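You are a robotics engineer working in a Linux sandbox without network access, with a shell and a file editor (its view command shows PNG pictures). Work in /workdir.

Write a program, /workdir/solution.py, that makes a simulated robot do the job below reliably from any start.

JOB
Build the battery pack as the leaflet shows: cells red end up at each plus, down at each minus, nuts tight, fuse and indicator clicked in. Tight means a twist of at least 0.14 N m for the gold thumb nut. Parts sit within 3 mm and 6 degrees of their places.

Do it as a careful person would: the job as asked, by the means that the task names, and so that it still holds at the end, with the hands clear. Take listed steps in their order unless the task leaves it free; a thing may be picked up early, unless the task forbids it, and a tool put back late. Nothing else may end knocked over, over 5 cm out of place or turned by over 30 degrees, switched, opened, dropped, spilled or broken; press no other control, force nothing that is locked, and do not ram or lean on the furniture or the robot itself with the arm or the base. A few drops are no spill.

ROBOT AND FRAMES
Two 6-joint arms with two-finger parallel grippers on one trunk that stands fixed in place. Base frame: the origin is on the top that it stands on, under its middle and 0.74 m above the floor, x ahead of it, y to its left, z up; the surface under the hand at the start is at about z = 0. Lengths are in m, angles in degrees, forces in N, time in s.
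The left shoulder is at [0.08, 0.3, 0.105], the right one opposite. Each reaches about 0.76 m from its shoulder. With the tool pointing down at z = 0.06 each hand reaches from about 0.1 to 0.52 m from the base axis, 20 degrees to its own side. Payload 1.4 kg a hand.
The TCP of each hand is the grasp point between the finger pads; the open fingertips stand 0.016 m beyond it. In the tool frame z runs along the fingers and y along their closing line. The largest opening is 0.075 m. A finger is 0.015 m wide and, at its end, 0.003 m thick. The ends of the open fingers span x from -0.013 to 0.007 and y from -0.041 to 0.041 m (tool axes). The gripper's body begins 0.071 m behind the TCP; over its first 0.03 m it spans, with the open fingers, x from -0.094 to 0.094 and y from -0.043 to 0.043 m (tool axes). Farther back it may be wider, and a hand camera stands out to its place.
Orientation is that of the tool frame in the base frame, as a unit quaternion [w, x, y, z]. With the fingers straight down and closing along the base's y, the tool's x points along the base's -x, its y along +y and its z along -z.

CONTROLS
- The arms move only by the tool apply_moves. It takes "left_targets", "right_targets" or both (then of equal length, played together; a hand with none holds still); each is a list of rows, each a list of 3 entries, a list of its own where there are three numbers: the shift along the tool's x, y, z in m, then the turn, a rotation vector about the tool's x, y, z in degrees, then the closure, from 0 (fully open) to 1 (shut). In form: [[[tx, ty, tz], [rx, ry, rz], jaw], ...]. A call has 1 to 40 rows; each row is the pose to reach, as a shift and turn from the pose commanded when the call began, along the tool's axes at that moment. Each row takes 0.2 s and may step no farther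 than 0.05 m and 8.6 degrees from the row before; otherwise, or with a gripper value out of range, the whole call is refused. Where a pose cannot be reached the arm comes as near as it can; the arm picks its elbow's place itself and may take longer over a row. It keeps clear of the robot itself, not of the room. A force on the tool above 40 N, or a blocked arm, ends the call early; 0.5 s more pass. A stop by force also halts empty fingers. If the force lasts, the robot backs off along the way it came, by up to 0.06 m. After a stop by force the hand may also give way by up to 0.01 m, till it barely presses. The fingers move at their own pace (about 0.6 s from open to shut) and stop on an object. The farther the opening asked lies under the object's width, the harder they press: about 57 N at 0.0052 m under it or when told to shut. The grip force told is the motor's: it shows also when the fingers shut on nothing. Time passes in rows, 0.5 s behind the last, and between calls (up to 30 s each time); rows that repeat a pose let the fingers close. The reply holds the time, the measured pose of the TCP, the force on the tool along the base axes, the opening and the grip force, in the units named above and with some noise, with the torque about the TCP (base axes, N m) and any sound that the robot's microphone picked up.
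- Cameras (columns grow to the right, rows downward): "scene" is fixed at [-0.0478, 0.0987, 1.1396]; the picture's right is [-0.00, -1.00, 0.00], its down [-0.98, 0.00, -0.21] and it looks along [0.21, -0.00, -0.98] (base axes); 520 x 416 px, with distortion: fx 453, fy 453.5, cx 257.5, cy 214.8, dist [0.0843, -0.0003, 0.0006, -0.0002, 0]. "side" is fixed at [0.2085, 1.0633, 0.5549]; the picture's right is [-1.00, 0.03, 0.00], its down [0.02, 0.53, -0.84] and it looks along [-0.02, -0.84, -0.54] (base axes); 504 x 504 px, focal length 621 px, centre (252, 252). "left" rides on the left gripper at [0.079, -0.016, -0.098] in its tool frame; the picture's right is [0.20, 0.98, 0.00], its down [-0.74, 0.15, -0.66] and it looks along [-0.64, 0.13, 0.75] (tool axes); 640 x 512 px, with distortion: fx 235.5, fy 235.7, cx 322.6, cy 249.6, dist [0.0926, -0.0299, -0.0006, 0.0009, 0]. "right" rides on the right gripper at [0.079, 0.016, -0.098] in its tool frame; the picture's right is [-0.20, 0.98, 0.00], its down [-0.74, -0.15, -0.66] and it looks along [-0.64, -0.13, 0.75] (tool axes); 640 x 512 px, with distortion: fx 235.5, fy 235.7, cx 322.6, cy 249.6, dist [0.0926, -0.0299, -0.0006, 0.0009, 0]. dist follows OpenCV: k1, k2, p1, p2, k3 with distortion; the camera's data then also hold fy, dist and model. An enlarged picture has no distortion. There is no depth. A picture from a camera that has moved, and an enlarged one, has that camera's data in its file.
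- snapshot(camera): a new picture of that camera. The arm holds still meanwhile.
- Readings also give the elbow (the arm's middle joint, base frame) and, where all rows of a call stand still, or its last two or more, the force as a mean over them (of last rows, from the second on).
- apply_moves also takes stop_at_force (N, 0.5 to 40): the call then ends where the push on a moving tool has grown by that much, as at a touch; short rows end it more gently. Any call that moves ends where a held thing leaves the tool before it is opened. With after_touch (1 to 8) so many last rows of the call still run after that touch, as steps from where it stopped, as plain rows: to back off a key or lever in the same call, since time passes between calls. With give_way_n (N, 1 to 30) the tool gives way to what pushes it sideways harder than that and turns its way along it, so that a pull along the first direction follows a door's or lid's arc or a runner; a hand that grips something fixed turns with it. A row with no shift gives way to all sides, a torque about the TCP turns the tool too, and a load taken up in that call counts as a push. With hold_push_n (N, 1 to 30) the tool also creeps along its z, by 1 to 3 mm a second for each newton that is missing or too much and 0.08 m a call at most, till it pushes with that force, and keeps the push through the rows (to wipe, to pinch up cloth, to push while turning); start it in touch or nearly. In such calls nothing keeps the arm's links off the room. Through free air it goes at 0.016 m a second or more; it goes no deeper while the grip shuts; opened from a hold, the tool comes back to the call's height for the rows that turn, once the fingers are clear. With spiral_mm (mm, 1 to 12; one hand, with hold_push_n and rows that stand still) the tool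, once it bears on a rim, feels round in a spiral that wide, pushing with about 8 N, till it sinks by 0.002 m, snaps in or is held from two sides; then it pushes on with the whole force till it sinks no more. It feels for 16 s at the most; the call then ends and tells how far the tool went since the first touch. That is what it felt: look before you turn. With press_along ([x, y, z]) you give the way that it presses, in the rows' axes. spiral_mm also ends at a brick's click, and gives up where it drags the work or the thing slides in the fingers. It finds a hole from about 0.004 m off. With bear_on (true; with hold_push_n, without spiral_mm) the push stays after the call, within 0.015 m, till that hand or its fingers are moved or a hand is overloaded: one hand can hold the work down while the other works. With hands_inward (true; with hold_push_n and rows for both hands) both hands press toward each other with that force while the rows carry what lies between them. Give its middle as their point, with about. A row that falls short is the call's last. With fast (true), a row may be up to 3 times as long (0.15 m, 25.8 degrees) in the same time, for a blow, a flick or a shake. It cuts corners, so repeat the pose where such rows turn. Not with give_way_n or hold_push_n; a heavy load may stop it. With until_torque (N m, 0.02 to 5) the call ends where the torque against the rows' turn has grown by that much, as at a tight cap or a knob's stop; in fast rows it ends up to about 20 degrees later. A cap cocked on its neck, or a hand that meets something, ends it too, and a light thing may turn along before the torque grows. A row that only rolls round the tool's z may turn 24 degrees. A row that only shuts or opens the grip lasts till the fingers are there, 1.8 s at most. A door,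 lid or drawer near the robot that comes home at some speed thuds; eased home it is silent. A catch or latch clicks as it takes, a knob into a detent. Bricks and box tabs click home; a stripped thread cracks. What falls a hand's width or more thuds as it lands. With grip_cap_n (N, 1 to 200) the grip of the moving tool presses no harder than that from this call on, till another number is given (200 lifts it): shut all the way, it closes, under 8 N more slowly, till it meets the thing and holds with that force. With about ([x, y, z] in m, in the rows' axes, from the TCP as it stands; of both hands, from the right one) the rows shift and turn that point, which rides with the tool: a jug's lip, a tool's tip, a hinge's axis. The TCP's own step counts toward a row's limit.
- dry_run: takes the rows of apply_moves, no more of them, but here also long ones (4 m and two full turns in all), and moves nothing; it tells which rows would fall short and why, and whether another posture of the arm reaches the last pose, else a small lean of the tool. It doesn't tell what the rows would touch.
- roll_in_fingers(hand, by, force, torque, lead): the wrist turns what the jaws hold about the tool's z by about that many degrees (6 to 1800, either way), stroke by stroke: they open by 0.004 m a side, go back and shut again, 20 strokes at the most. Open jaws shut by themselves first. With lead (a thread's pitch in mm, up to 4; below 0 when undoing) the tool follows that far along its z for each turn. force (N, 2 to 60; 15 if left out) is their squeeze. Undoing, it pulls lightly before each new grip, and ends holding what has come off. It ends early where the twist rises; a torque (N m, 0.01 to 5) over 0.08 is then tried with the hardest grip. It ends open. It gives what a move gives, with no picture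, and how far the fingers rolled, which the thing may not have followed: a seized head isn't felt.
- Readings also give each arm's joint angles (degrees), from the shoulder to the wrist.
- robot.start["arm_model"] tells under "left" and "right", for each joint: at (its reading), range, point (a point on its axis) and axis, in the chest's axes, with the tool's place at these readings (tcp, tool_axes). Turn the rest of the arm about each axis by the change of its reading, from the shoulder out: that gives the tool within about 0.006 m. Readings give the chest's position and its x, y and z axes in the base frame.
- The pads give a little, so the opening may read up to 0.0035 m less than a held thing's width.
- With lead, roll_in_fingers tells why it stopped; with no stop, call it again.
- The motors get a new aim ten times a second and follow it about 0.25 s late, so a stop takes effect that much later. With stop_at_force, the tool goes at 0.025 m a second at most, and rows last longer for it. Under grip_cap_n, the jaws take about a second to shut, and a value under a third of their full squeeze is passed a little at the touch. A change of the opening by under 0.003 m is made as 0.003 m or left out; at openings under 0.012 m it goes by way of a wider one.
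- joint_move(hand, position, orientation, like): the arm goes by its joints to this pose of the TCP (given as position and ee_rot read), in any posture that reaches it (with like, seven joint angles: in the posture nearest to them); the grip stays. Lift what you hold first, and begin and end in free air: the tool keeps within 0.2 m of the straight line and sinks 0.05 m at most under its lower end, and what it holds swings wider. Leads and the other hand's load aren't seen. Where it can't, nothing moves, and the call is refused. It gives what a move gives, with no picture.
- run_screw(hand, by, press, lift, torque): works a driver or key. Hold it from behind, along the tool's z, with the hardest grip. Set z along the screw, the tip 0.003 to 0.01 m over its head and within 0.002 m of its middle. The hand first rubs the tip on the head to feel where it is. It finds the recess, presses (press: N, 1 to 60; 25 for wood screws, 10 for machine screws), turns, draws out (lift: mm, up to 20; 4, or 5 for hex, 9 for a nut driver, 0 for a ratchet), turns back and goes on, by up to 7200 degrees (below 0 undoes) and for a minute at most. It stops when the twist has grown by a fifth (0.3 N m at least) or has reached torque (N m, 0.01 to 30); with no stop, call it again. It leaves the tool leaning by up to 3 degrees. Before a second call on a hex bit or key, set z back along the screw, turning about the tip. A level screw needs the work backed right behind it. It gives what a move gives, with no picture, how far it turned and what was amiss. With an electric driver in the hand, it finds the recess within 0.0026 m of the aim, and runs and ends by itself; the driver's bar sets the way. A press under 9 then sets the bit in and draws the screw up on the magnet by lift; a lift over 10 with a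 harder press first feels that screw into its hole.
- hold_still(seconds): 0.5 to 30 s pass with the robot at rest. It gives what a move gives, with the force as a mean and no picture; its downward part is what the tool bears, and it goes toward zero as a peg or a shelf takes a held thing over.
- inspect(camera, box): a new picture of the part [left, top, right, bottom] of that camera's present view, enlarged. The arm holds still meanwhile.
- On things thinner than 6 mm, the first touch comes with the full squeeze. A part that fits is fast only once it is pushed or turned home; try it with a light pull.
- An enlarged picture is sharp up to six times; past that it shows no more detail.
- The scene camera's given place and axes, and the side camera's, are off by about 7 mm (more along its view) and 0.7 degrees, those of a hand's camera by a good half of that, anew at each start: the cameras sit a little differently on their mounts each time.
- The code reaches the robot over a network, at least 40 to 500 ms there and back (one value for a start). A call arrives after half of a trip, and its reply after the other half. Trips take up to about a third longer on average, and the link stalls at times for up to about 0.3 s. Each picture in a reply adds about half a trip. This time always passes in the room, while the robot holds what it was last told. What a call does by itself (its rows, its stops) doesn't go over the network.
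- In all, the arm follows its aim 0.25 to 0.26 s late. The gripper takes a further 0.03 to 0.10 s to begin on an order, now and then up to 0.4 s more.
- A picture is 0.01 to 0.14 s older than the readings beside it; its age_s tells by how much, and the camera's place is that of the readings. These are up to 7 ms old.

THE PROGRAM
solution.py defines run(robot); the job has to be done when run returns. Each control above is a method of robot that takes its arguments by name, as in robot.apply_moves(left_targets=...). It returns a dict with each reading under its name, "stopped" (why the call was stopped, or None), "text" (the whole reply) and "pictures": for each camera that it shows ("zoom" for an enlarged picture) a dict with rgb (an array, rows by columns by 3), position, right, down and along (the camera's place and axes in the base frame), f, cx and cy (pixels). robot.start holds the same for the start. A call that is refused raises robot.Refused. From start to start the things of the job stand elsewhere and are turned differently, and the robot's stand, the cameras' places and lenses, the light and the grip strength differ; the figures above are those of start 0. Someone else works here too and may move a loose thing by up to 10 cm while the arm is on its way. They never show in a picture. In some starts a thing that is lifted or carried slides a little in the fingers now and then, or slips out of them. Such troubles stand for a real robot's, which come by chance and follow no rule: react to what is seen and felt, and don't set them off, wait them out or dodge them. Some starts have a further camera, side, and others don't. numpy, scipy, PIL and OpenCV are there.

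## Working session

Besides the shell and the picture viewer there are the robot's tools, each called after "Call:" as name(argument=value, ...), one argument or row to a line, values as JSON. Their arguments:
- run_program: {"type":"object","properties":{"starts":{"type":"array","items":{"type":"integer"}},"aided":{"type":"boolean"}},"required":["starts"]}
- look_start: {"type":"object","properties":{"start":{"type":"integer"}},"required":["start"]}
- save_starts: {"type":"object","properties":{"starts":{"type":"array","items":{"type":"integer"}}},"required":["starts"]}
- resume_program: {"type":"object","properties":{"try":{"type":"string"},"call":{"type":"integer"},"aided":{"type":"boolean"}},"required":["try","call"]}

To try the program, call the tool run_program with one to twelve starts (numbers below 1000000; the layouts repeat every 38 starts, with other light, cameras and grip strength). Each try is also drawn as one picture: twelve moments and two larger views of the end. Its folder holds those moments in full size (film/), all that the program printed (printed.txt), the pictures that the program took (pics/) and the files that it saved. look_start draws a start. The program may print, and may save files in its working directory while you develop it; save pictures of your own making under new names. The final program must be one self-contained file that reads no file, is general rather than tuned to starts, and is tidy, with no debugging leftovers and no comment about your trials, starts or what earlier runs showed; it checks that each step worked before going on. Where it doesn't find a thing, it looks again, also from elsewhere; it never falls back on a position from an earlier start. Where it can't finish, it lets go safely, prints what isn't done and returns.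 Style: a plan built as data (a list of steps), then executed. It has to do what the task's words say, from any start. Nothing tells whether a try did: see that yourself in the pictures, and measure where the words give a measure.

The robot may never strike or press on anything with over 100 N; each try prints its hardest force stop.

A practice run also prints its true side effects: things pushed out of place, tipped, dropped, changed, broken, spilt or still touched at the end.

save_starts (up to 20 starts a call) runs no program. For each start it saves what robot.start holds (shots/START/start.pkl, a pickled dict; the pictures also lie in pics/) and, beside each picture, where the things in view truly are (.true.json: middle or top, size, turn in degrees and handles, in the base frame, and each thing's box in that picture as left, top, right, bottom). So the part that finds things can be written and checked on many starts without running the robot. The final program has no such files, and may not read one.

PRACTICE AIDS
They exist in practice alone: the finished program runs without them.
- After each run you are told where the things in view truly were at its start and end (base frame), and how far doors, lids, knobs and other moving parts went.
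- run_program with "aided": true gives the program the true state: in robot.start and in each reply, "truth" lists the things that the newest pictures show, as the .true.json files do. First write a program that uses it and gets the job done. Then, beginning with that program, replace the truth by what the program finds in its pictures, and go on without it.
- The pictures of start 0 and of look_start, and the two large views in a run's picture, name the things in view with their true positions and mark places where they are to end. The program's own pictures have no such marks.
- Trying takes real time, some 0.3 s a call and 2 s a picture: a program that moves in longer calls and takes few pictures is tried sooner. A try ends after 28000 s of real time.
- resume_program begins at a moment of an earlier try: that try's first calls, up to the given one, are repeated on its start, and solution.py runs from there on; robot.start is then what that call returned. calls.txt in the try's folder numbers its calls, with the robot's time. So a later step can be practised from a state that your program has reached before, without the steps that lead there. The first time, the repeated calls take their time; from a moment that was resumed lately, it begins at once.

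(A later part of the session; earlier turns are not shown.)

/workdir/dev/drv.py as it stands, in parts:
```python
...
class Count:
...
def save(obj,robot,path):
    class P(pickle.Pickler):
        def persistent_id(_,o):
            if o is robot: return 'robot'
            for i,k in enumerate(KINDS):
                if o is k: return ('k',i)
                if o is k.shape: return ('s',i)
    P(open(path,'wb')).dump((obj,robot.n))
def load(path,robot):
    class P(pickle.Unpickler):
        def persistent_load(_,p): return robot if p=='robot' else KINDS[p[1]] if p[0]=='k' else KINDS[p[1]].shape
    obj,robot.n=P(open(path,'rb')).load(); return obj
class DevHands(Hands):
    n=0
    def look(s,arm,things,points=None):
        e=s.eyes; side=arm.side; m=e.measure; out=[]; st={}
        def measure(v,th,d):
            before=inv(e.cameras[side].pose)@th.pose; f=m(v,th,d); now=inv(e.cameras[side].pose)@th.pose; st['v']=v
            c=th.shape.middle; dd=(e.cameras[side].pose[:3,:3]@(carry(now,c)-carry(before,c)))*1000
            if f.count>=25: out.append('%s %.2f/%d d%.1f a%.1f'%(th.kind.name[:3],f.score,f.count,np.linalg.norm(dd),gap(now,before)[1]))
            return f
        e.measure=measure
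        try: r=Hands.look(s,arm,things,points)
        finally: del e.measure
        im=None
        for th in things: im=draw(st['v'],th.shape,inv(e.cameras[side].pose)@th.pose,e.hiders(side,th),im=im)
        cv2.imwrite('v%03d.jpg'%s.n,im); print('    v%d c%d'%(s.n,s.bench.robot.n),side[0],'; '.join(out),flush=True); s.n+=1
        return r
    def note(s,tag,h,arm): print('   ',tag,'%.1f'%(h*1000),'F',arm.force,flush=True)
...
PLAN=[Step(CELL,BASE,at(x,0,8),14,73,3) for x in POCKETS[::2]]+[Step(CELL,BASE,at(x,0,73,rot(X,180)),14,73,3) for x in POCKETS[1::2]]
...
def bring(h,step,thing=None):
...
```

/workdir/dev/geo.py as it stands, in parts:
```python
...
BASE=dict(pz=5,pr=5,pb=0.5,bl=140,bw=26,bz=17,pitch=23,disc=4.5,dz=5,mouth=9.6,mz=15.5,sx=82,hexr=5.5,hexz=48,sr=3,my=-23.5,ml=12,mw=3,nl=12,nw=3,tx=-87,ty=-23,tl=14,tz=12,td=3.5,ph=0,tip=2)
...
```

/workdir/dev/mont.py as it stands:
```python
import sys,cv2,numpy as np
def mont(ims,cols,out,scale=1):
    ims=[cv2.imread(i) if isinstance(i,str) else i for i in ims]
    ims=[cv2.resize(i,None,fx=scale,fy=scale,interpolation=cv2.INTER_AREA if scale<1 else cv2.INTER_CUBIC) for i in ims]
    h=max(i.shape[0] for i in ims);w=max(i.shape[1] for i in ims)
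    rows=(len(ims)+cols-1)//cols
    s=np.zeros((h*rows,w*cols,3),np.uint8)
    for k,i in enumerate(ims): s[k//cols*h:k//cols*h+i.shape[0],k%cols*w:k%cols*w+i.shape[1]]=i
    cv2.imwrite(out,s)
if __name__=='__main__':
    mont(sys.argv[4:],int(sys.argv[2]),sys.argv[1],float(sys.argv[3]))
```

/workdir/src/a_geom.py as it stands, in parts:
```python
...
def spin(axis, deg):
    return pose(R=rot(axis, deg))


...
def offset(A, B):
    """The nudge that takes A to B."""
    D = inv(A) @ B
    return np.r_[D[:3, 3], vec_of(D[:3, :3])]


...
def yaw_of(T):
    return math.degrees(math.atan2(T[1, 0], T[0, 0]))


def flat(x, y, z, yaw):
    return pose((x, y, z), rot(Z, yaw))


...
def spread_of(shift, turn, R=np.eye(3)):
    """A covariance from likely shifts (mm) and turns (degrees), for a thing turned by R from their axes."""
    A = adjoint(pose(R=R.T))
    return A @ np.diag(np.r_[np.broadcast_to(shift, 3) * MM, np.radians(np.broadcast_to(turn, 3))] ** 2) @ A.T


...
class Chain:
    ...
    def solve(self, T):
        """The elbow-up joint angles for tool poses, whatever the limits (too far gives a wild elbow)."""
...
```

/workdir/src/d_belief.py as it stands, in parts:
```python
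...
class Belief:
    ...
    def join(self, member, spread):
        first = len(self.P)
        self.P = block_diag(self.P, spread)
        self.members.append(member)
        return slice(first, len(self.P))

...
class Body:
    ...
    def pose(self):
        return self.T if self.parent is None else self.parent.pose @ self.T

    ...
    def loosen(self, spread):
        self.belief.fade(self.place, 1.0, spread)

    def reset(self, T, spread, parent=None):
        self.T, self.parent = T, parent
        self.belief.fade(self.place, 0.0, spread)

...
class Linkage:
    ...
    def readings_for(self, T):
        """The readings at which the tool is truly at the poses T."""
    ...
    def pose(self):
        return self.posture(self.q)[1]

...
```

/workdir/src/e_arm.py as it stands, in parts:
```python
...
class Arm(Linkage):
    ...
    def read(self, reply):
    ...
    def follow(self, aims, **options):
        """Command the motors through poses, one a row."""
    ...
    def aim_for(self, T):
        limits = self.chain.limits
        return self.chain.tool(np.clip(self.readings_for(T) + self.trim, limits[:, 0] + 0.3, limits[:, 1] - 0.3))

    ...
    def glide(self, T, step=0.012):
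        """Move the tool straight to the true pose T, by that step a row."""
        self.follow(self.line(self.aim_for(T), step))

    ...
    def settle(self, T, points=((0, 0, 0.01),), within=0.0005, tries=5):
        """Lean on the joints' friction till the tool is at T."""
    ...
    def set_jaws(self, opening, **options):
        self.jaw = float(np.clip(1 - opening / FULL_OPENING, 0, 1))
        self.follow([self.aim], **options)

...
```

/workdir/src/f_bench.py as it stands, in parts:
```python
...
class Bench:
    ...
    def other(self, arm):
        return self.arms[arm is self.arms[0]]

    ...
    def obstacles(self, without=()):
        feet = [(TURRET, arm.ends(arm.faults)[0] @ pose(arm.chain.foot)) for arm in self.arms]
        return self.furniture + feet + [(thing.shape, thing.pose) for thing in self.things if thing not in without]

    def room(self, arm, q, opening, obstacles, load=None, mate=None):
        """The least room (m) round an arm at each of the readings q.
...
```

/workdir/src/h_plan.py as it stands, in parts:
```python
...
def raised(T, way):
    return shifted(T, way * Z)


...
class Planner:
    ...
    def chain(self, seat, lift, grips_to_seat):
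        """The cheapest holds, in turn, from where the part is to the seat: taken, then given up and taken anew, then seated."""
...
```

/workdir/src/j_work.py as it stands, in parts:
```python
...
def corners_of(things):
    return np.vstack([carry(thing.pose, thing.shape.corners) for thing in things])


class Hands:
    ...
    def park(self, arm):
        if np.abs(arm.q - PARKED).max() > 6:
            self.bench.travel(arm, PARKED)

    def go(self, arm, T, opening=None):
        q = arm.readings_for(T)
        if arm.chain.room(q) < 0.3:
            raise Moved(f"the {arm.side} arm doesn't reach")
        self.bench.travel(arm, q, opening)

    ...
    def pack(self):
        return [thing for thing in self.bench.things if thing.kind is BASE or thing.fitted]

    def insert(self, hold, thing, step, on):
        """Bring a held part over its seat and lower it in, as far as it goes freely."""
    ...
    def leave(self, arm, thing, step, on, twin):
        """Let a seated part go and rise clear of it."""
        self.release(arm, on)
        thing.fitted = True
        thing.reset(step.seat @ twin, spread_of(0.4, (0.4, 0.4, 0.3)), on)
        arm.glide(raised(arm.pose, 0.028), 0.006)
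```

```bash
cd /workdir/runs/016_start4; python3 ../../dev/mont.py ../../view/a.png 3 0.7 v100.jpg v101.jpg v102.jpg; tail -8 calls.txt; ls film
```

```text
432 579.2 s apply_moves
433 580.6 s apply_moves
434 590.0 s apply_moves
435 592.5 s apply_moves
436 597.8 s apply_moves
437 597.8 s inspect
438 603.9 s apply_moves
439 604.0 s inspect
00_433s.png
01_457s.png
02_457s.png
03_482s.png
04_508s.png
05_508s.png
06_538s.png
07_538s.png
08_570s.png
09_604s.png
10_604s.png
11_604s.png
```

View /workdir/view/a.png

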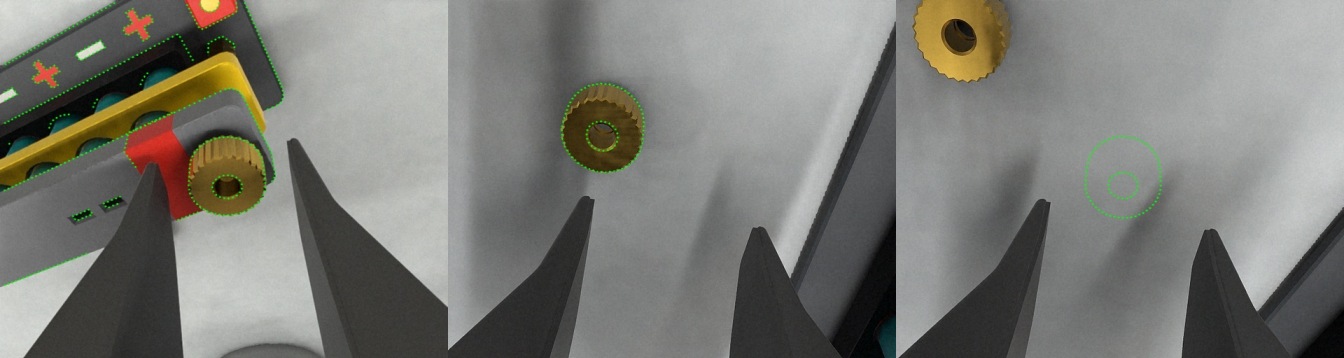

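```bash
cd /workdir; cat > dev/nutx.py <<'E'
from drv import *
def sweep(h,a,nut,grasp):
    turns=np.arange(0,720,6.); T=nut.pose@spin(Z,turns)@grasp; q=a.readings_for(T)
    ok=(a.chain.room(q)>3)&(h.bench.room(a,q,36,h.bench.obstacles([nut]))>0.001)&np.r_[True,np.abs(np.diff(q,axis=0)).max(1)<30]
    best=(0,0); n=0
    for i,o in enumerate(ok):
        n=n+1 if o else 0; best=max(best,(n,i))
    return turns[best[1]],turns[best[1]-best[0]+1]
E
cat > solution.py <<'E'
import sys; sys.path.insert(0,'/workdir/dev')
from nutx import *
def run(robot):
    robot=Count(robot); h=load('/workdir/runs/016_start4/s8.pkl',robot); b=h.bench
    bridge=[t for t in b.things if t.kind is BRIDGE][0]
    for k in(9,):
        step=PLAN[k]; step.let_go=0.006
        try: hold,th,on=bring(h,step)
        except Trouble:
            th=[t for t in b.things if t.kind is NUT and not t.fitted][0]; th.reset(flat(.113,.029,0,0),spread_of((3,3,.3),(.3,.3,.01))); hold,th,on=bring(h,step)
        a=hold.arm
        hi,lo=sweep(h,a,th,inv(th.T)); now=0 if lo<=0<=hi else 360; print('sweep',hi,lo,now)
        hgt=(inv(on.pose)@th.pose)[2,3]-step.seat[2,3]; grasp=inv(th.T); S=step.seat@hold.twin
        def tool(phi,z): return on.pose@raised(S,z)@spin(Z,phi)@grasp
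        def turn(p0,p1,z0,z1,per=8,**o):
            n=math.ceil(abs(p1-p0)/per); a.follow([a.aim_for(tool(p,z)) for p,z in zip(np.linspace(p0,p1,n+1)[1:],np.linspace(z0,z1,n+1)[1:])],**o)
        def where(): return (inv(on.pose)@a.pose@inv(grasp))[:3,3]*1000-step.seat[:3,3]*1000
        a.trim[:]=0; end=False
        turn(now,hi,hgt-.004,hgt-.004,16,fast=True)
        for i in range(16):
            d=(hi-lo)/360*MM
            if hgt-d<0.0003:
                save(h,robot,'n9.pkl'); print('CALL',robot.n)
                p=hi
                while p>lo+10 and not end:
                    turn(p,p-10,hgt-.003,hgt-.003); p-=10; print('      %d'%(hi-p),a.torque,a.force,'lag %.1f'%(a.chain.solve(a.aim)-a.q)[5],a.reply[a.side+'_grip_force'])
                    end=abs(a.torque[2])>0.2
                d*=(hi-p)/(hi-lo); lo_=p
            else: turn(hi,lo,hgt-.003,hgt-d-.003,16,fast=True); lo_=lo
            print('  stroke',i,'w',where(),'tq',a.torque,'F',a.force,'g',a.reply[a.side+'_grip_force'],a.width,'t',robot.t)
            hgt-=d
            if a.held: a.held=None; th.fitted=True; th.reset(raised(S,hgt),spread_of((.3,.3,1),(.5,.5,.01)),on)
            else: th.T=raised(S,hgt); th.loosen(spread_of((.05,.05,.3),(.1,.1,.01)))
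            grasp=hold.grip.T
            a.set_jaws(0.036); turn(lo_,hi,hgt+.002,hgt+.002,24,fast=True)
            bridge.loosen(spread_of((.05,.05,.1),(.05,.2,.02)))
            h.look(a,[th]+[t for t in h.pack() if t.kind in(BASE,BRIDGE)],corners_of([th])+np.array([[0,0,0]])); hgt=th.T[2,3]-step.seat[2,3]
            print('    height %.2f'%(hgt*1000),'bridge',offset(at(0,0,73),bridge.T)*U,'base',on.T[:3,3]*1000,'%.2f'%yaw_of(on.T),'w',where())
            if end or hgt<-.0008: break
            a.settle(tool(hi,hgt),within=.0015,tries=1); a.set_jaws(0,grip_cap_n=15); a.trim[:]=0
        a.set_jaws(.036,grip_cap_n=200); a.glide(raised(a.pose,.025),.006)
        save(h,robot,'s%d.pkl'%k); print('CALL',robot.n)
E
```

```text
(no output)
```

Call:
resume_program(
  try="016_start4",
  call=433,
)

```text
start 4: the program ran to its end; ended at 842 s after 222 calls; force stops 0; side effects: none; picture: runs/017_start4/film.png
truly, at the start (base frame, m): pack base middle [0.264, 0.012, 0.046], turned 93.0 degrees; lithium cell middle [0.353, -0.147, 0.037], turned -65.0 degrees; lithium cell middle [0.375, -0.194, 0.037], turned -65.0 degrees; lithium cell middle [0.397, -0.242, 0.037], turned -65.0 degrees; lithium cell middle [0.402, -0.125, 0.037], turned -65.0 degrees; lithium cell middle [0.424, -0.172, 0.037], turned -65.0 degrees; lithium cell middle [0.446, -0.219, 0.037], turned -65.0 degrees; spacer frame middle [0.382, 0.33, 0.02], turned -100.0 degrees; contact bridge middle [0.451, 0.318, 0.021], turned -100.0 degrees; gold thumb nut middle [0.186, 0.005, 0.007], turned 18.0 degrees; gold thumb nut middle [0.182, -0.107, 0.007], turned -96.0 degrees; plug-in fuse middle [0.234, 0.372, 0.005], turned 91.0 degrees; charge indicator middle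 [0.308, 0.294, 0.008], turned -123.0 degrees; frame rest middle [0.417, 0.324, 0.008], turned -100.0 degrees; cell block middle [0.4, -0.183, 0.008], turned -65.0 degrees; fuse holder middle [0.255, 0.275, 0.005], turned -90.0 degrees
truly, at the end (base frame, m): pack base middle [0.266, 0.012, 0.046], turned 93.0 degrees; lithium cell middle [0.262, 0.069, 0.041], turned -37.0 degrees; spacer frame middle [0.265, 0.011, 0.052], turned -87.0 degrees; contact bridge middle [0.265, 0.011, 0.079], turned 93.0 degrees; gold thumb nut middle [0.262, 0.094, 0.089], turned -47.0 degrees; gold thumb nut middle [0.269, -0.07, 0.091], turned 48.0 degrees; plug-in fuse middle [0.234, 0.372, 0.005], turned 91.0 degrees; charge indicator middle [0.308, 0.294, 0.008], turned -123.0 degrees; fuse holder middle [0.255, 0.275, 0.005], turned -90.0 degrees; keypad board middle [0.29, -0.585, 0.027], turned -90.0 degrees; frame rest middle [0.417, 0.324, 0.008], turned -100.0 degrees; plate rest middle [0.33, -0.585, 0.009], turned -90.0 degrees; cell block middle [0.399, -0.183, 0.008], turned -65.0 degrees; switch plate middle [0.37, -0.585, 0.021], turned -90.0 degrees; leaflet middle [0.604, 0.033, 0.133], turned -91.0 degrees
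150 [0.04 0.09 0.05] [ 1.9 -0.9  1.6] lag -0.7 16.4
      160 [-0.03  0.01  0.05] [ 1.2 -1.2  1.8] lag -0.8 16.1
      170 [-0.08  0.07  0.1 ] [0.4 0.4 0.9] lag -0.7 16.1
      180 [-0.07 -0.11  0.05] [ 1.2 -0.2  1.4] lag -0.6 16.1
      190 [ 0.   -0.11  0.06] [ 0.4 -1.3  2.3] lag -0.5 16.4
      200 [-0.14 -0.02  0.06] [1.3 0.2 3. ] lag -1.0 16.7
      210 [-0.01 -0.06  0.06] [ 0.9 -0.5  2.6] lag -0.2 16.5
      220 [-0.07 -0.05  0.07] [-0.1  0.   0.6] lag -1.0 16.1
      230 [0.08 0.04 0.09] [ 2.8 -0.1  1.5] lag -0.9 15.8
  stroke 9 w [ 0.57 -3.43 -2.89] tq [0.08 0.04 0.09] F [ 2.8 -0.1  1.5] g 15.8 0.0202 t 806.9
    v119 c625 l nut 0.78/95 d2.0 a0.8; bas 1.00/63 d1.0 a0.2; bri 1.00/90 d0.1 a0.2
    height -0.75 bridge [-0.68  0.41 -0.3   0.01 -0.25 -0.15] base [265.06  11.46   0.25] 93.52 w [ 0.23 -0.43  0.05]
CALL 626
      10 [0.01 0.02 0.09] [-1.1  0.   0.5] lag -1.0 12.7
      20 [0.02 0.03 0.07] [0.4 0.6 0.3] lag -0.6 12.4
      30 [0.03 0.05 0.1 ] [-0.5  1.  -0.1] lag -0.8 11.4
      40 [0.02 0.01 0.11] [-0.3  0.4  0. ] lag -0.7 10.0
      50 [0.05 0.02 0.11] [-1.   0.5  0.2] lag -1.0 11.6
      60 [-0.02 -0.06  0.09] [-1.4  1.7 -0.2] lag -0.7 12.9
      70 [0.07 0.02 0.07] [0.3 0.3 0.6] lag -1.0 12.1
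      80 [-0.08 -0.01  0.08] [-0.2  1.6  0.6] lag -0.7 10.9
      90 [ 0.   -0.01  0.12] [-0.7  1.2  0.3] lag -0.6 11.5
      100 [ 0.01 -0.06  0.11] [-0.9  1.4  0.1] lag -0.7 12.3
      110 [0.02 0.01 0.05] [0.4 1.1 0.4] lag -0.7 12.3
      120 [ 0.05 -0.02  0.09] [ 0.7 -0.8  0.6] lag -0.8 11.1
      130 [ 0.   -0.02  0.05] [ 0.9 -1.6  2. ] lag -0.8 11.1
      140 [-0.02  0.02  0.13] [ 1.6 -1.2  2.3] lag -0.9 11.8
      150 [-0.02  0.04  0.12] [ 1.6 -0.5  1.4] lag -0.9 12.9
      160 [-0.06  0.01  0.13] [ 0.1  0.5 -1. ] lag -0.8 12.5
      170 [-0.01 -0.01  0.11] [-0.8 -0.1  1.9] lag -1.0 10.5
      180 [ 0.02 -0.01  0.1 ] [ 0.2 -1.3  2. ] lag -0.7 11.7
      190 [-0.08 -0.09  0.04] [-0.1 -0.3  0.6] lag -0.9 11.3
      200 [0.11 0.05 0.07] [ 1.4 -2.4  2. ] lag -0.7 11.4
      210 [-0.01  0.03  0.08] [ 1.7 -0.5  2.4] lag -0.6 12.8
      220 [-0.05 -0.01  0.11] [ 1.7 -0.5 -0.8] lag -0.6 12.7
      230 [-0.07  0.    0.16] [0.8 0.5 0.9] lag -0.8 11.5
  stroke 10 w [ 0.87 -4.46 -2.69] tq [-0.07  0.    0.16] F [0.8 0.5 0.9] g 11.5 0.0202 t 835.4
    v120 c653 l nut 0.79/95 d1.4 a0.8; bas 1.00/30 d0.2 a0.1; bri 1.00/90 d0.5 a0.2
    height -1.24 bridge [-0.68  0.47 -0.34 -0.   -0.21 -0.18] base [265.08  11.47   0.24] 93.51 w [ 0.24 -0.35  0.05]
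CALL 655
```

```bash
cd /workdir; grep -v '^    v' runs/017_start4/printed.txt | head -32
```

```text
  plan nut L+0@7 c 433 t 0
  plan nut L+0@7 c 441 t 600.7
    in hand [ 0.14 -0.58  1.02 -0.67 -0.3  -0.09] 0.0198
  plan nut L+0@6 c 451 t 613.4
    first 8.3 F [ 1.2 -0.9  6.4]
    seen 8.2 F [ 1.2 -0.9  6.4]
sweep 444.0 204.0 360
  stroke 0 w [0.43 0.2  4.84] tq [-0.41 -0.23  0.05] F [ 0.1  0.6 -0.9] g 57.5 0.0194 t 634.4
    height 4.87 bridge [-0.71  0.12 -0.2   0.04 -0.16 -0.07] base [264.91  11.43   0.26] 93.56 w [ 0.34 -1.8   9.79]
  stroke 1 w [ 1.4  -3.68 -0.21] tq [ 0.04 -0.04  0.03] F [ 1.1 -1.1 -1.4] g 10.6 0.0202 t 645.8
    height 3.81 bridge [-0.71  0.14 -0.2   0.03 -0.18 -0.07] base [264.94  11.43   0.26] 93.55 w [-0.48 -0.95  6.06]
  stroke 2 w [ 1.27 -2.17  0.6 ] tq [ 0.01  0.06 -0.01] F [ 2.2 -0.7  0.6] g 15.1 0.0202 t 657.4
    height 3.13 bridge [-0.7   0.16 -0.2   0.03 -0.2  -0.07] base [264.96  11.45   0.26] 93.54 w [-0.39 -0.47  5.09]
  stroke 3 w [ 0.71 -1.61  3.89] tq [0.01 0.06 0.04] F [ 0.7 -0.8  3.1] g 11.3 0.0202 t 668.2
    height 2.58 bridge [-0.69  0.2  -0.19  0.03 -0.26 -0.06] base [264.97  11.46   0.27] 93.54 w [-0.17 -1.54  4.33]
  stroke 4 w [ 0.42 -1.89  0.52] tq [-0.1   0.01  0.03] F [ 1.7 -0.8  1.5] g 10.7 0.0202 t 679.4
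    height 1.74 bridge [-0.68  0.21 -0.2   0.04 -0.24 -0.06] base [264.98  11.46   0.27] 93.54 w [-0.34 -1.06  3.79]
  stroke 5 w [ 1.18 -1.56 -1.36] tq [-0.12 -0.07  0.05] F [ 0.5  1.7 -0.7] g 11.2 0.0202 t 690.8
    height 0.86 bridge [-0.68  0.25 -0.24  0.03 -0.22 -0.06] base [264.97  11.44   0.27] 93.54 w [-0.89 -1.93  3.22]
CALL 512
      10 [-0.03  0.02  0.07] [-0.5 -0.6  0.4] lag -1.0 12.0
      20 [-0.01 -0.04  0.02] [-0.7  0.4  1.1] lag -0.3 11.7
      30 [0.07 0.05 0.04] [-0.3 -1.5  0.6] lag -0.7 12.0
      40 [0.   0.04 0.04] [-0.2 -0.3 -0.7] lag -0.3 11.5
      50 [0.05 0.05 0.06] [-0.8  0.4 -0.5] lag -0.6 11.7
      60 [-0.09  0.04  0.03] [-0.7  1.   0.2] lag -0.8 11.5
      70 [0.04 0.03 0.04] [-0.4  0.4 -0.5] lag -0.8 12.1
      80 [0.01 0.02 0.08] [-1.4  0.3  0. ] lag -0.7 12.1
      90 [-0.02 -0.06  0.05] [-1.   1.3  0.5] lag -0.4 12.3
      100 [ 0.08 -0.06  0.02] [-0.8  2.3  0.2] lag -0.7 11.9
      110 [0.   0.05 0.01] [-0.6  0.3 -0.8] lag -0.6 11.8
      120 [ 0.02 -0.05  0.04] [-1.5  0.9  1.8] lag -0.6 12.2
```

```bash
cd /workdir; grep -v '^    v' runs/017_start4/printed.txt | awk '/^      [0-9]/{s=$0; gsub(/[\[\]]/," ",s); split(s,a," "); printf "%s ",a[4]; next} {print}' | tail -n +19 | cut -c1-260; cd runs/017_start4;  python3 ../../dev/mont.py ../../view/a.png 3 0.7 v116.jpg v118.jpg v120.jpg
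```

```text
    height 0.86 bridge [-0.68  0.25 -0.24  0.03 -0.22 -0.06] base [264.97  11.44   0.27] 93.54 w [-0.89 -1.93  3.22]
CALL 512
0.07 0.02 0.04 0.04 0.06 0.03 0.04 0.08 0.05 0.02 0.01 0.04 0.03 0.02 0.02 0. 0.03 0.03 0.01 0.02 0.04 0.03 0.06   stroke 6 w [ 0.89 -2.6  -1.76] tq [-0.09  0.01  0.06] F [ 0.8 -0.6 -0.3] g 11.5 0.0202 t 719.6
    height 0.32 bridge [-0.68  0.28 -0.25  0.03 -0.23 -0.08] base [264.99  11.45   0.27] 93.54 w [-0.85 -0.62  2.46]
CALL 541
0.04 0.02 0.06 0.05 0.03 0.04 0.05 0.05 -0.01 0.05 0.01 0.05 0. 0.03 0.06 0.03 0.07 0.06 0.05 0.03 0.05 0.04 0.01   stroke 7 w [ 0.28 -1.38 -1.76] tq [-0.02  0.07  0.01] F [2.1 0.  1.3] g 11.1 0.0202 t 748.6
    height -0.22 bridge [-0.68  0.33 -0.27  0.02 -0.26 -0.1 ] base [265.01  11.45   0.26] 93.53 w [-0.44  0.03  1.08]
CALL 569
0.01 0.02 0.04 0.04 0.05 0.02 0.05 0.06 0.03 0.02 0.03 0.05 0.02 0.08 0.04 0.03 0.03 0.04 0.06 0.05 0.03 0.03 0.   stroke 8 w [ 0.95 -2.66 -0.28] tq [-0.14 -0.04  0.  ] F [0.8 0.2 3.3] g 11.2 0.0202 t 777.5
    height -0.79 bridge [-0.68  0.41 -0.29  0.01 -0.28 -0.11] base [265.02  11.45   0.26] 93.53 w [ 0.36 -0.59  1.66]
CALL 598
-0.01 0.07 0.04 0.05 0.07 0. 0.06 0.06 0.04 0.02 0.03 0.04 0.08 0.06 0.05 0.05 0.1 0.05 0.06 0.06 0.06 0.07 0.09   stroke 9 w [ 0.57 -3.43 -2.89] tq [0.08 0.04 0.09] F [ 2.8 -0.1  1.5] g 15.8 0.0202 t 806.9
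    height -0.75 bridge [-0.68  0.41 -0.3   0.01 -0.25 -0.15] base [265.06  11.46   0.25] 93.52 w [ 0.23 -0.43  0.05]
CALL 626
0.09 0.07 0.1 0.11 0.11 0.09 0.07 0.08 0.12 0.11 0.05 0.09 0.05 0.13 0.12 0.13 0.11 0.1 0.04 0.07 0.08 0.11 0.16   stroke 10 w [ 0.87 -4.46 -2.69] tq [-0.07  0.    0.16] F [0.8 0.5 0.9] g 11.5 0.0202 t 835.4
    height -1.24 bridge [-0.68  0.47 -0.34 -0.   -0.21 -0.18] base [265.08  11.47   0.24] 93.51 w [ 0.24 -0.35  0.05]
CALL 655
```

View /workdir/view/a.png

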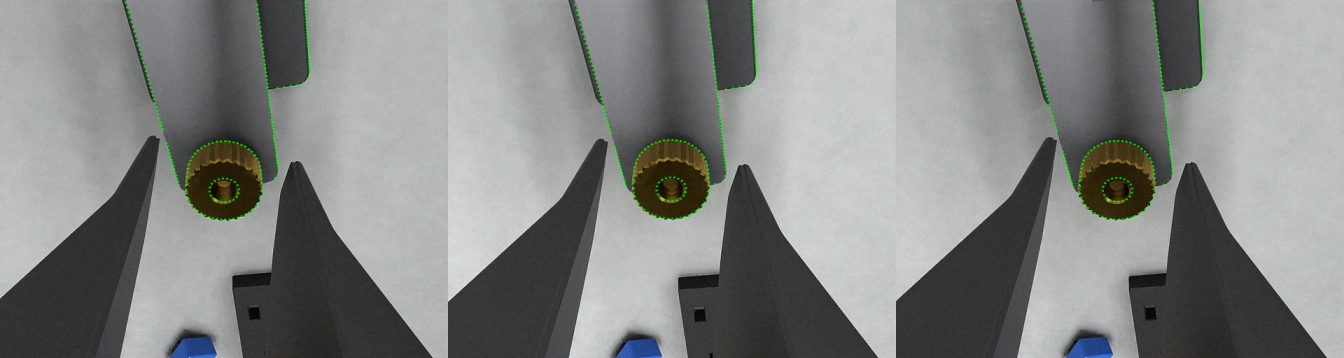

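```bash
cd /workdir; cat > solution.py <<'E'
import sys; sys.path.insert(0,'/workdir/dev')
from nutx import *
def run(robot):
    robot=Count(robot); h=load('/workdir/runs/017_start4/s9.pkl',robot); b=h.bench
    on=[t for t in b.things if t.kind is BASE][0]; bridge=[t for t in b.things if t.kind is BRIDGE][0]
    nuts=sorted((t for t in b.things if t.kind is NUT),key=lambda t:-t.T[0,3])
    def tr():
        r=robot.inspect(camera='scene',box=[150,100,400,300])
        print('    truth',[(t['name'][:4],t['centre'][2],t['yaw'],t['tilt']) for t in r['truth'] if t['name'] in('gold thumb nut','contact bridge','pack base')],[k for k in r if k not in('truth','pictures','text','stopped')])
    for th,a,lim in((nuts[0],b.arms[0],.3),(nuts[1],b.arms[1],.3),(nuts[0],b.arms[0],1)):
        grasp=NUT.grips[0].T; hi,lo=sweep(h,a,th,grasp); S=th.T
        def tool(phi,z): return on.pose@raised(S,z)@spin(Z,phi)@grasp
        def turn(p0,p1,z0,z1,per=8,**o):
            n=math.ceil(abs(p1-p0)/per); a.follow([a.aim_for(tool(p,z)) for p,z in zip(np.linspace(p0,p1,n+1)[1:],np.linspace(z0,z1,n+1)[1:])],**o)
        h.park(b.other(a)); h.go(a,tool(hi,.025),.036); h.look(a,[on,bridge,th]); a.glide(tool(hi,0),.005); end=False; tr()
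        for i in range(4):
            a.settle(tool(hi,0),within=.001,tries=2); a.set_jaws(0,grip_cap_n=200); p=hi; out=[]; a.trim[:]=0
            while p>lo+10 and not end:
                turn(p,p-8,-.004,-.004); p-=8; out.append('%.2f'%a.torque[2]); end=a.torque[2]>lim
                for k,v in a.reply.items():
                    if 'sound' in k or 'hear' in k: print(k,v); end=True
            print(' '.join(out),'turned',hi-p,a.reply[a.side+'_grip_force']); a.set_jaws(.036); turn(p,hi,.002,.002,24,fast=True); tr()
            th.loosen(spread_of((.05,.05,.5),(.1,.1,.01))); h.look(a,[on,bridge,th],corners_of([th])); print('    h',th.T[2,3]*1000); S=S.copy(); S[2,3]=th.T[2,3]
            if end: break
        a.glide(raised(a.pose,.025),.006); save(h,robot,'t%d.pkl'%robot.n); print('CALL',robot.n)
E
```

```text
(no output)
```

Call:
resume_program(
  try="017_start4",
  call=655,
  aided=true,
)

```text
start 4: the program ran to its end; ended at 1006 s after 187 calls; force stops 0; side effects: none; picture: runs/018_start4/film.png
truly, at the start (base frame, m): pack base middle [0.264, 0.012, 0.046], turned 93.0 degrees; lithium cell middle [0.353, -0.147, 0.037], turned -65.0 degrees; lithium cell middle [0.375, -0.194, 0.037], turned -65.0 degrees; lithium cell middle [0.397, -0.242, 0.037], turned -65.0 degrees; lithium cell middle [0.402, -0.125, 0.037], turned -65.0 degrees; lithium cell middle [0.424, -0.172, 0.037], turned -65.0 degrees; lithium cell middle [0.446, -0.219, 0.037], turned -65.0 degrees; spacer frame middle [0.382, 0.33, 0.02], turned -100.0 degrees; contact bridge middle [0.451, 0.318, 0.021], turned -100.0 degrees; gold thumb nut middle [0.186, 0.005, 0.007], turned 18.0 degrees; gold thumb nut middle [0.182, -0.107, 0.007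], turned -96.0 degrees; plug-in fuse middle [0.234, 0.372, 0.005], turned 91.0 degrees; charge indicator middle [0.308, 0.294, 0.008], turned -123.0 degrees; frame rest middle [0.417, 0.324, 0.008], turned -100.0 degrees; cell block middle [0.4, -0.183, 0.008], turned -65.0 degrees; fuse holder middle [0.255, 0.275, 0.005], turned -90.0 degrees
truly, at the end (base frame, m): pack base middle [0.274, 0.011, 0.046], turned 86.0 degrees; lithium cell middle [0.278, 0.068, 0.04], turned -44.0 degrees; spacer frame middle [0.274, 0.01, 0.052], turned -94.0 degrees; contact bridge middle [0.273, 0.01, 0.079], turned 86.0 degrees; gold thumb nut middle [0.28, 0.092, 0.089], turned -54.0 degrees; gold thumb nut middle [0.268, -0.071, 0.091], turned -18.0 degrees; plug-in fuse middle [0.234, 0.372, 0.005], turned 91.0 degrees; charge indicator middle [0.308, 0.294, 0.008], turned -123.0 degrees; fuse holder middle [0.255, 0.275, 0.005], turned -90.0 degrees; keypad board middle [0.29, -0.585, 0.027], turned -90.0 degrees; frame rest middle [0.417, 0.324, 0.008], turned -100.0 degrees; plate rest middle [0.33, -0.585, 0.009], turned -90.0 degrees; cell block middle [0.399, -0.183, 0.008], turned -65.0 degrees; leaflet middle [0.604, 0.033, 0.133], turned -91.0 degrees; switch plate middle [0.37, -0.585, 0.021], turned -90.0 degrees
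46, 93.0, 0), ('cont', 0.079, 93.0, 1), ('gold', 0.089, -47.0, 1), ('gold', 0.091, 48.0, 0)] ['2.09 times; it has an f, cx and cy of its own']
0.26 0.24 0.23 0.25 0.28 0.27 0.25 0.31 turned 64.0 57.2
    truth [('pack', 0.046, 93.0, 0), ('cont', 0.079, 93.0, 1), ('gold', 0.089, -47.0, 1), ('gold', 0.091, -11.0, 0)] ['2.09 times; it has an f, cx and cy of its own']
    v124 c687 r bas 0.84/340 d1.1 a0.4; bri 0.94/170 d0.3 a0.1; nut 0.75/96 d0.3 a0.2
    h 83.91093875025993
CALL 688
    v125 c692 l bas 1.00/184 d1.0 a0.3; bri 0.96/209 d0.3 a0.2; nut 0.86/58 d0.2 a0.2
    truth [('pack', 0.046, 93.0, 0), ('cont', 0.079, 93.0, 1), ('gold', 0.089, -47.0, 1), ('gold', 0.091, -11.0, 0)] ['2.09 times; it has an f, cx and cy of its own']
0.46 0.32 0.44 0.47 0.28 0.28 0.40 0.30 0.45 0.36 0.24 0.35 0.37 0.36 0.55 0.30 0.25 0.42 0.35 0.43 0.41 0.25 0.37 0.36 0.29 0.49 0.37 0.22 0.39 turned 232.0 56.3
    truth [('pack', 0.046, 91.0, 0), ('cont', 0.079, 91.0, 1), ('gold', 0.089, -48.0, 1), ('gold', 0.091, -12.0, 0)] ['2.09 times; it has an f, cx and cy of its own']
    v126 c730 l bas 0.98/58 d1.4 a2.0; bri 1.00/86 d0.2 a0.1; nut 0.79/95 d0.4 a0.2
    h 81.94598530281601
0.32 0.26 0.42 0.42 0.26 0.35 0.40 0.28 0.47 0.39 0.23 0.42 0.33 0.36 0.54 0.32 0.30 0.35 0.32 0.46 0.46 0.22 0.29 0.39 0.29 0.47 0.37 0.24 0.43 turned 232.0 57.1
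    truth [('pack', 0.046, 90.0, 0), ('cont', 0.079, 90.0, 1), ('gold', 0.089, -50.0, 1), ('gold', 0.091, -13.0, 0)] ['2.09 times; it has an f, cx and cy of its own']
    v127 c767 l bas 1.00/59 d1.6 a1.4; bri 0.99/88 d0.2 a0.2; nut 0.81/95 d0.3 a0.2
    h 82.05868867367293
0.36 0.32 0.43 0.42 0.25 0.33 0.41 0.29 0.45 0.37 0.24 0.36 0.40 0.35 0.46 0.34 0.24 0.39 0.30 0.32 0.42 0.25 0.33 0.40 0.25 0.38 0.39 0.18 0.35 turned 232.0 57.7
    truth [('pack', 0.046, 88.0, 0), ('cont', 0.079, 88.0, 1), ('gold', 0.089, -52.0, 1), ('gold', 0.091, -15.0, 0)] ['2.09 times; it has an f, cx and cy of its own']
    v128 c804 l bas 0.89/62 d2.9 a2.5; bri 1.00/77 d0.4 a0.2; nut 0.80/95 d0.2 a0.2
    h 82.06690263695815
0.45 0.31 0.32 0.43 0.26 0.29 0.39 0.26 0.43 0.39 0.17 0.32 0.36 0.29 0.47 0.36 0.14 0.47 0.36 0.47 0.43 0.27 0.22 0.39 0.25 0.47 0.40 0.21 0.34 turned 232.0 56.7
    truth [('pack', 0.046, 86.0, 0), ('cont', 0.079, 86.0, 1), ('gold', 0.089, -54.0, 1), ('gold', 0.091, -18.0, 0)] ['2.09 times; it has an f, cx and cy of its own']
    v129 c841 l bas 0.88/65 d3.2 a2.5; bri 1.00/80 d0.5 a0.3; nut 0.81/94 d0.3 a0.1
    h 82.09722706481048
CALL 842
```

```bash
cd /workdir; grep -v '^    v' runs/018_start4/printed.txt | head -14 | cut -c1-300
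```

```text
    truth [('pack', 0.046, 93.0, 0), ('cont', 0.079, 93.0, 1), ('gold', 0.089, -47.0, 1), ('gold', 0.091, 48.0, 0)] ['2.09 times; it has an f, cx and cy of its own']
0.41 turned 8.0 57.1
    truth [('pack', 0.046, 93.0, 0), ('cont', 0.079, 93.0, 1), ('gold', 0.089, -47.0, 1), ('gold', 0.091, 48.0, 0)] ['2.09 times; it has an f, cx and cy of its own']
    h 81.98867895597128
CALL 667
    truth [('pack', 0.046, 93.0, 0), ('cont', 0.079, 93.0, 1), ('gold', 0.089, -47.0, 1), ('gold', 0.091, 48.0, 0)] ['2.09 times; it has an f, cx and cy of its own']
0.26 0.24 0.23 0.25 0.28 0.27 0.25 0.31 turned 64.0 57.2
    truth [('pack', 0.046, 93.0, 0), ('cont', 0.079, 93.0, 1), ('gold', 0.089, -47.0, 1), ('gold', 0.091, -11.0, 0)] ['2.09 times; it has an f, cx and cy of its own']
    h 83.91093875025993
CALL 688
    truth [('pack', 0.046, 93.0, 0), ('cont', 0.079, 93.0, 1), ('gold', 0.089, -47.0, 1), ('gold', 0.091, -11.0, 0)] ['2.09 times; it has an f, cx and cy of its own']
0.46 0.32 0.44 0.47 0.28 0.28 0.40 0.30 0.45 0.36 0.24 0.35 0.37 0.36 0.55 0.30 0.25 0.42 0.35 0.43 0.41 0.25 0.37 0.36 0.29 0.49 0.37 0.22 0.39 turned 232.0 56.3
    truth [('pack', 0.046, 91.0, 0), ('cont', 0.079, 91.0, 1), ('gold', 0.089, -48.0, 1), ('gold', 0.091, -12.0, 0)] ['2.09 times; it has an f, cx and cy of its own']
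    h 81.94598530281601
```

```bash
cd /workdir; cat > solution.py <<'E'
import sys; sys.path.insert(0,'/workdir/dev')
from nutx import *
def run(robot):
    robot=Count(robot); h=load('/workdir/runs/017_start4/s9.pkl',robot); b=h.bench
    on=[t for t in b.things if t.kind is BASE][0]; bridge=[t for t in b.things if t.kind is BRIDGE][0]
    B,A=sorted((t for t in b.things if t.kind is NUT),key=lambda t:-t.T[0,3]); L,R=b.arms
    def tr():
        r=robot.inspect(camera='scene',box=[150,100,400,300])
        return [(t['name'][:2],t['centre'][2],t['yaw'],t['tilt']) for t in r['truth'] if t['name'] in('gold thumb nut','contact bridge','pack base')]
    for th,a,total,lim in((A,R,48,1),(B,L,-400,1),(A,R,432,.3),(B,L,400,.3),(A,R,200,.33)):
        grasp=NUT.grips[0].T; hi,lo=sweep(h,a,th,grasp); S=th.T; sg=np.sign(total); p0=hi if sg>0 else lo; done=0
        def tool(phi,z): return on.pose@raised(S,z)@spin(Z,phi)@grasp
        def turn(p0,p1,z0,z1,per=8,**o):
            n=math.ceil(abs(p1-p0)/per); a.follow([a.aim_for(tool(p,z)) for p,z in zip(np.linspace(p0,p1,n+1)[1:],np.linspace(z0,z1,n+1)[1:])],**o)
        h.park(b.other(a)); h.go(a,tool(p0,.025),.036); h.look(a,[on,bridge,th]); a.glide(tool(p0,0),.005); end=False; print('NUT','A' if th is A else 'B',total)
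        while not end:
            a.settle(tool(p0,0),within=.001,tries=2); a.set_jaws(0,grip_cap_n=200); p=p0; out=[]; a.trim[:]=0
            while abs(p-p0)<hi-lo-16 and not end:
                turn(p,p-16*sg,-.003,-.003); p-=16*sg; done+=16; out.append('%.2f'%a.torque[2]); end=a.torque[2]>lim or done>=abs(total)
            a.set_jaws(.036); turn(p,p0,.002,.002,24,fast=True)
            th.loosen(spread_of((.05,.05,.5),(.1,.1,.01))); h.look(a,[on,bridge,th],corners_of([th])); S=S.copy(); S[2,3]=th.T[2,3]
            print(' '.join(out),'turned',p0-p,'h %.2f'%(th.T[2,3]*1000),tr())
        a.glide(raised(a.pose,.025),.006)
    save(h,robot,'t.pkl'); print('CALL',robot.n)
E
```

```text
(no output)
```

Call:
resume_program(
  try="017_start4",
  call=655,
  aided=true,
)

```text
start 4: the program crashed; ended at 895 s after 38 calls; force stops 0; side effects: pack bridge is still touched; pack nut is still touched; picture: runs/019_start4/film.png
truly, at the start (base frame, m): pack base middle [0.264, 0.012, 0.046], turned 93.0 degrees; lithium cell middle [0.353, -0.147, 0.037], turned -65.0 degrees; lithium cell middle [0.375, -0.194, 0.037], turned -65.0 degrees; lithium cell middle [0.397, -0.242, 0.037], turned -65.0 degrees; lithium cell middle [0.402, -0.125, 0.037], turned -65.0 degrees; lithium cell middle [0.424, -0.172, 0.037], turned -65.0 degrees; lithium cell middle [0.446, -0.219, 0.037], turned -65.0 degrees; spacer frame middle [0.382, 0.33, 0.02], turned -100.0 degrees; contact bridge middle [0.451, 0.318, 0.021], turned -100.0 degrees; gold thumb nut middle [0.186, 0.005, 0.007], turned 18.0 degrees; gold thumb nut middle [0.182, -0.107, 0.007], turned -96.0 degrees; plug-in fuse middle [0.234, 0.372, 0.005], turned 91.0 degrees;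 charge indicator middle [0.308, 0.294, 0.008], turned -123.0 degrees; frame rest middle [0.417, 0.324, 0.008], turned -100.0 degrees; cell block middle [0.4, -0.183, 0.008], turned -65.0 degrees; fuse holder middle [0.255, 0.275, 0.005], turned -90.0 degrees
truly, at the end (base frame, m): pack base middle [0.259, 0.01, 0.046], turned 98.0 degrees; lithium cell middle [0.26, -0.001, 0.041], turned 67.0 degrees; lithium cell middle [0.267, -0.047, 0.041], turned 52.0 degrees; lithium cell middle [0.254, 0.044, 0.04], turned -7.0 degrees; lithium cell middle [0.257, 0.021, 0.041], turned 174.0 degrees; lithium cell middle [0.264, -0.024, 0.041], turned -51.0 degrees; lithium cell middle [0.25, 0.067, 0.04], turned -32.0 degrees; spacer frame middle [0.259, 0.01, 0.052], turned -82.0 degrees; contact bridge middle [0.258, 0.01, 0.078], turned 98.0 degrees; gold thumb nut middle [0.248, 0.091, 0.089], turned -41.0 degrees; gold thumb nut middle [0.27, -0.071, 0.091], turned 10.0 degrees; plug-in fuse middle [0.234, 0.372, 0.005], turned 91.0 degrees; charge indicator middle [0.308, 0.294, 0.008], turned -123.0 degrees; fuse holder middle [0.255, 0.275, 0.005], turned -90.0 degrees; keypad board middle [0.29, -0.585, 0.027], turned -90.0 degrees; frame rest middle [0.417, 0.324, 0.008], turned -100.0 degrees
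    v121 c659 r bas 0.91/452 d0.8 a0.3; bri 0.99/269 d0.5 a0.7; nut 0.71/71 d0.1 a0.1
NUT A 48
    v122 c669 r bas 0.83/356 d1.4 a0.4; bri 0.94/172 d0.2 a0.1; nut 0.67/94 d0.2 a0.1
0.24 0.25 0.25 turned 48.0 h 83.79 [('pa', 0.046, 93.0, 0), ('co', 0.079, 93.0, 1), ('go', 0.089, -47.0, 1), ('go', 0.091, 4.0, 0)]
    v123 c676 l bas 0.86/476 d1.7 a0.9; bri 0.97/281 d0.3 a0.2; nut 0.86/70 d0.4 a0.6
NUT B -400
Traceback (most recent call last):
  File "solution.py", line 19, in run
    turn(p,p-16*sg,-.003,-.003); p-=16*sg; done+=16; out.append('%.2f'%a.torque[2]); end=a.torque[2]>lim or done>=abs(total)
    ~~~~^^^^^^^^^^^^^^^^^^^^^^^
  File "solution.py", line 14, in turn
    n=math.ceil(abs(p1-p0)/per); a.follow([a.aim_for(tool(p,z)) for p,z in zip(np.linspace(p0,p1,n+1)[1:],np.linspace(z0,z1,n+1)[1:])],**o)
                                 ~~~~~~~~^^^^^^^^^^^^^^^^^^^^^^^^^^^^^^^^^^^^^^^^^^^^^^^^^^^^^^^^^^^^^^^^^^^^^^^^^^^^^^^^^^^^^^^^^^^^^^^^^^
  File "/workdir/src/e_arm.py", line 60, in follow
    raise Trouble(f"the {self.side} arm was stopped: {reply['stopped'] or short[0]}")
e_arm.Trouble: the left arm was stopped: stopped in row 2 (left hand): the held thing left the tool; the commanded pose is now the measured one
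```

```bash
cd /workdir; grep -v '^    v' runs/019_start4/printed.txt | cut -c1-300
```

```text
NUT A 48
0.24 0.25 0.25 turned 48.0 h 83.79 [('pa', 0.046, 93.0, 0), ('co', 0.079, 93.0, 1), ('go', 0.089, -47.0, 1), ('go', 0.091, 4.0, 0)]
NUT B -400
Traceback (most recent call last):
  File "solution.py", line 19, in run
    turn(p,p-16*sg,-.003,-.003); p-=16*sg; done+=16; out.append('%.2f'%a.torque[2]); end=a.torque[2]>lim or done>=abs(total)
    ~~~~^^^^^^^^^^^^^^^^^^^^^^^
  File "solution.py", line 14, in turn
    n=math.ceil(abs(p1-p0)/per); a.follow([a.aim_for(tool(p,z)) for p,z in zip(np.linspace(p0,p1,n+1)[1:],np.linspace(z0,z1,n+1)[1:])],**o)
                                 ~~~~~~~~^^^^^^^^^^^^^^^^^^^^^^^^^^^^^^^^^^^^^^^^^^^^^^^^^^^^^^^^^^^^^^^^^^^^^^^^^^^^^^^^^^^^^^^^^^^^^^^^^^
  File "/workdir/src/e_arm.py", line 60, in follow
    raise Trouble(f"the {self.side} arm was stopped: {reply['stopped'] or short[0]}")
e_arm.Trouble: the left arm was stopped: stopped in row 2 (left hand): the held thing left the tool; the commanded pose is now the measured one
```

```bash
cd /workdir; python3 - <<'E'
p='dev/drv.py'; s=open(p).read()
s=s.replace('''        cv2.imwrite('v%03d.jpg\'''','''        if LOG:
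            v=st['v']; back=inv(e.cameras[side].pose)
            pickle.dump(dict(rgb=v.rgb,f=v.f,c=v.c,dist=v.dist,side=side,open=arm.opening,tool=back@arm.pose,cam=e.cameras[side].pose,things=[(t.kind.name,back@t.pose,t in things,t.fitted,t.parent is arm) for t in s.bench.things]),open('v%03d.pkl'%s.n,'wb'))
        cv2.imwrite('v%03d.jpg\'''')
s=s.replace("class DevHands","LOG=True\nclass DevHands")
open(p,'w').write(s)
E
cat >> dev/nutx.py <<'E'
def tr(robot,names=('gold thumb nut','contact bridge','pack base')):
    r=robot.inspect(camera='scene',box=[150,100,400,300])
    return [(t['name'][:2],t['centre'][2],t['yaw'],t['tilt']) for t in r['truth'] if t['name'] in names]
def screw(h,a,th,total,lim=None,cap=200,step=16,first=True):
    b=h.bench; robot=b.robot; on=[t for t in b.things if t.kind is BASE][0]; bridge=[t for t in b.things if t.kind is BRIDGE][0]
    grasp=NUT.grips[0].T; hi,lo=sweep(h,a,th,grasp); S=th.T.copy(); p0=hi; done=0
    def tool(phi,z): return on.pose@raised(S,z)@spin(Z,phi)@grasp
    def turn(p0,p1,z0,z1,per=8,**o):
        n=math.ceil(abs(p1-p0)/per); a.follow([a.aim_for(tool(p,z)) for p,z in zip(np.linspace(p0,p1,n+1)[1:],np.linspace(z0,z1,n+1)[1:])],**o)
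    h.park(b.other(a)); h.go(a,tool(p0,.025),.036); h.look(a,[on,bridge,th]); a.glide(tool(p0,0),.005); end=False; print('NUT',th.T[0,3],total)
    while not end:
        a.settle(tool(p0,0),within=.001,tries=2); a.set_jaws(0,grip_cap_n=cap); p=p0; out=[]; a.trim[:]=0
        if lim is None:
            p=max(lo,p0-(total-done)); turn(p0,p,-.003,-.003,16,fast=True); done+=p0-p; end=done>=total-1; out.append('%.2f'%a.torque[2])
        else:
          while abs(p-p0)<hi-lo-step and not end:
            turn(p,p-step,-.003,-.003); p-=step; done+=step; out.append('%.2f'%a.torque[2]); end=a.torque[2]>lim or done>=abs(total)
        a.set_jaws(.036); S[2,3]-=(p0-p)/360e3; th.T=S.copy(); turn(p,p0,.002,.002,24,fast=True)
        th.loosen(spread_of((.05,.05,.5),(.1,.1,.01))); h.look(a,[on,bridge,th],corners_of([th]))
        print(' '.join(out),'turned',p0-p,'h %.2f'%(th.T[2,3]*1000),tr(robot)); S[2,3]=th.T[2,3]
    a.glide(raised(a.pose,.025),.006); a.set_jaws(.036,grip_cap_n=200)
E
cat > solution.py <<'E'
import sys; sys.path.insert(0,'/workdir/dev')
from nutx import *
def run(robot):
    robot=Count(robot); h=load('/workdir/runs/016_start4/s8.pkl',robot); b=h.bench; L,R=b.arms
    A=[t for t in b.things if t.kind is NUT and t.fitted][0]; B=[t for t in b.things if t.kind is NUT and not t.fitted][0]
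    screw(h,R,A,460,cap=15)
    step=PLAN[9]; step.let_go=0.0055
    try: hold,th,on=bring(h,step)
    except Trouble:
        B.reset(flat(.113,.029,0,0),spread_of((3,3,.3),(.3,.3,.01))); hold,th,on=bring(h,step)
    h.leave(hold.arm,B,step,on,hold.twin); B.T=raised(B.T,.005); print(tr(robot))
    screw(h,L,B,1850,cap=15)
    save(h,robot,'t%d.pkl'%robot.n)
    screw(h,L,B,900,.24); screw(h,R,A,500,.24,step=8); screw(h,L,B,40,.3,step=8)
    save(h,robot,'s9.pkl'); print('CALL',robot.n)
E
```

```text
(no output)
```

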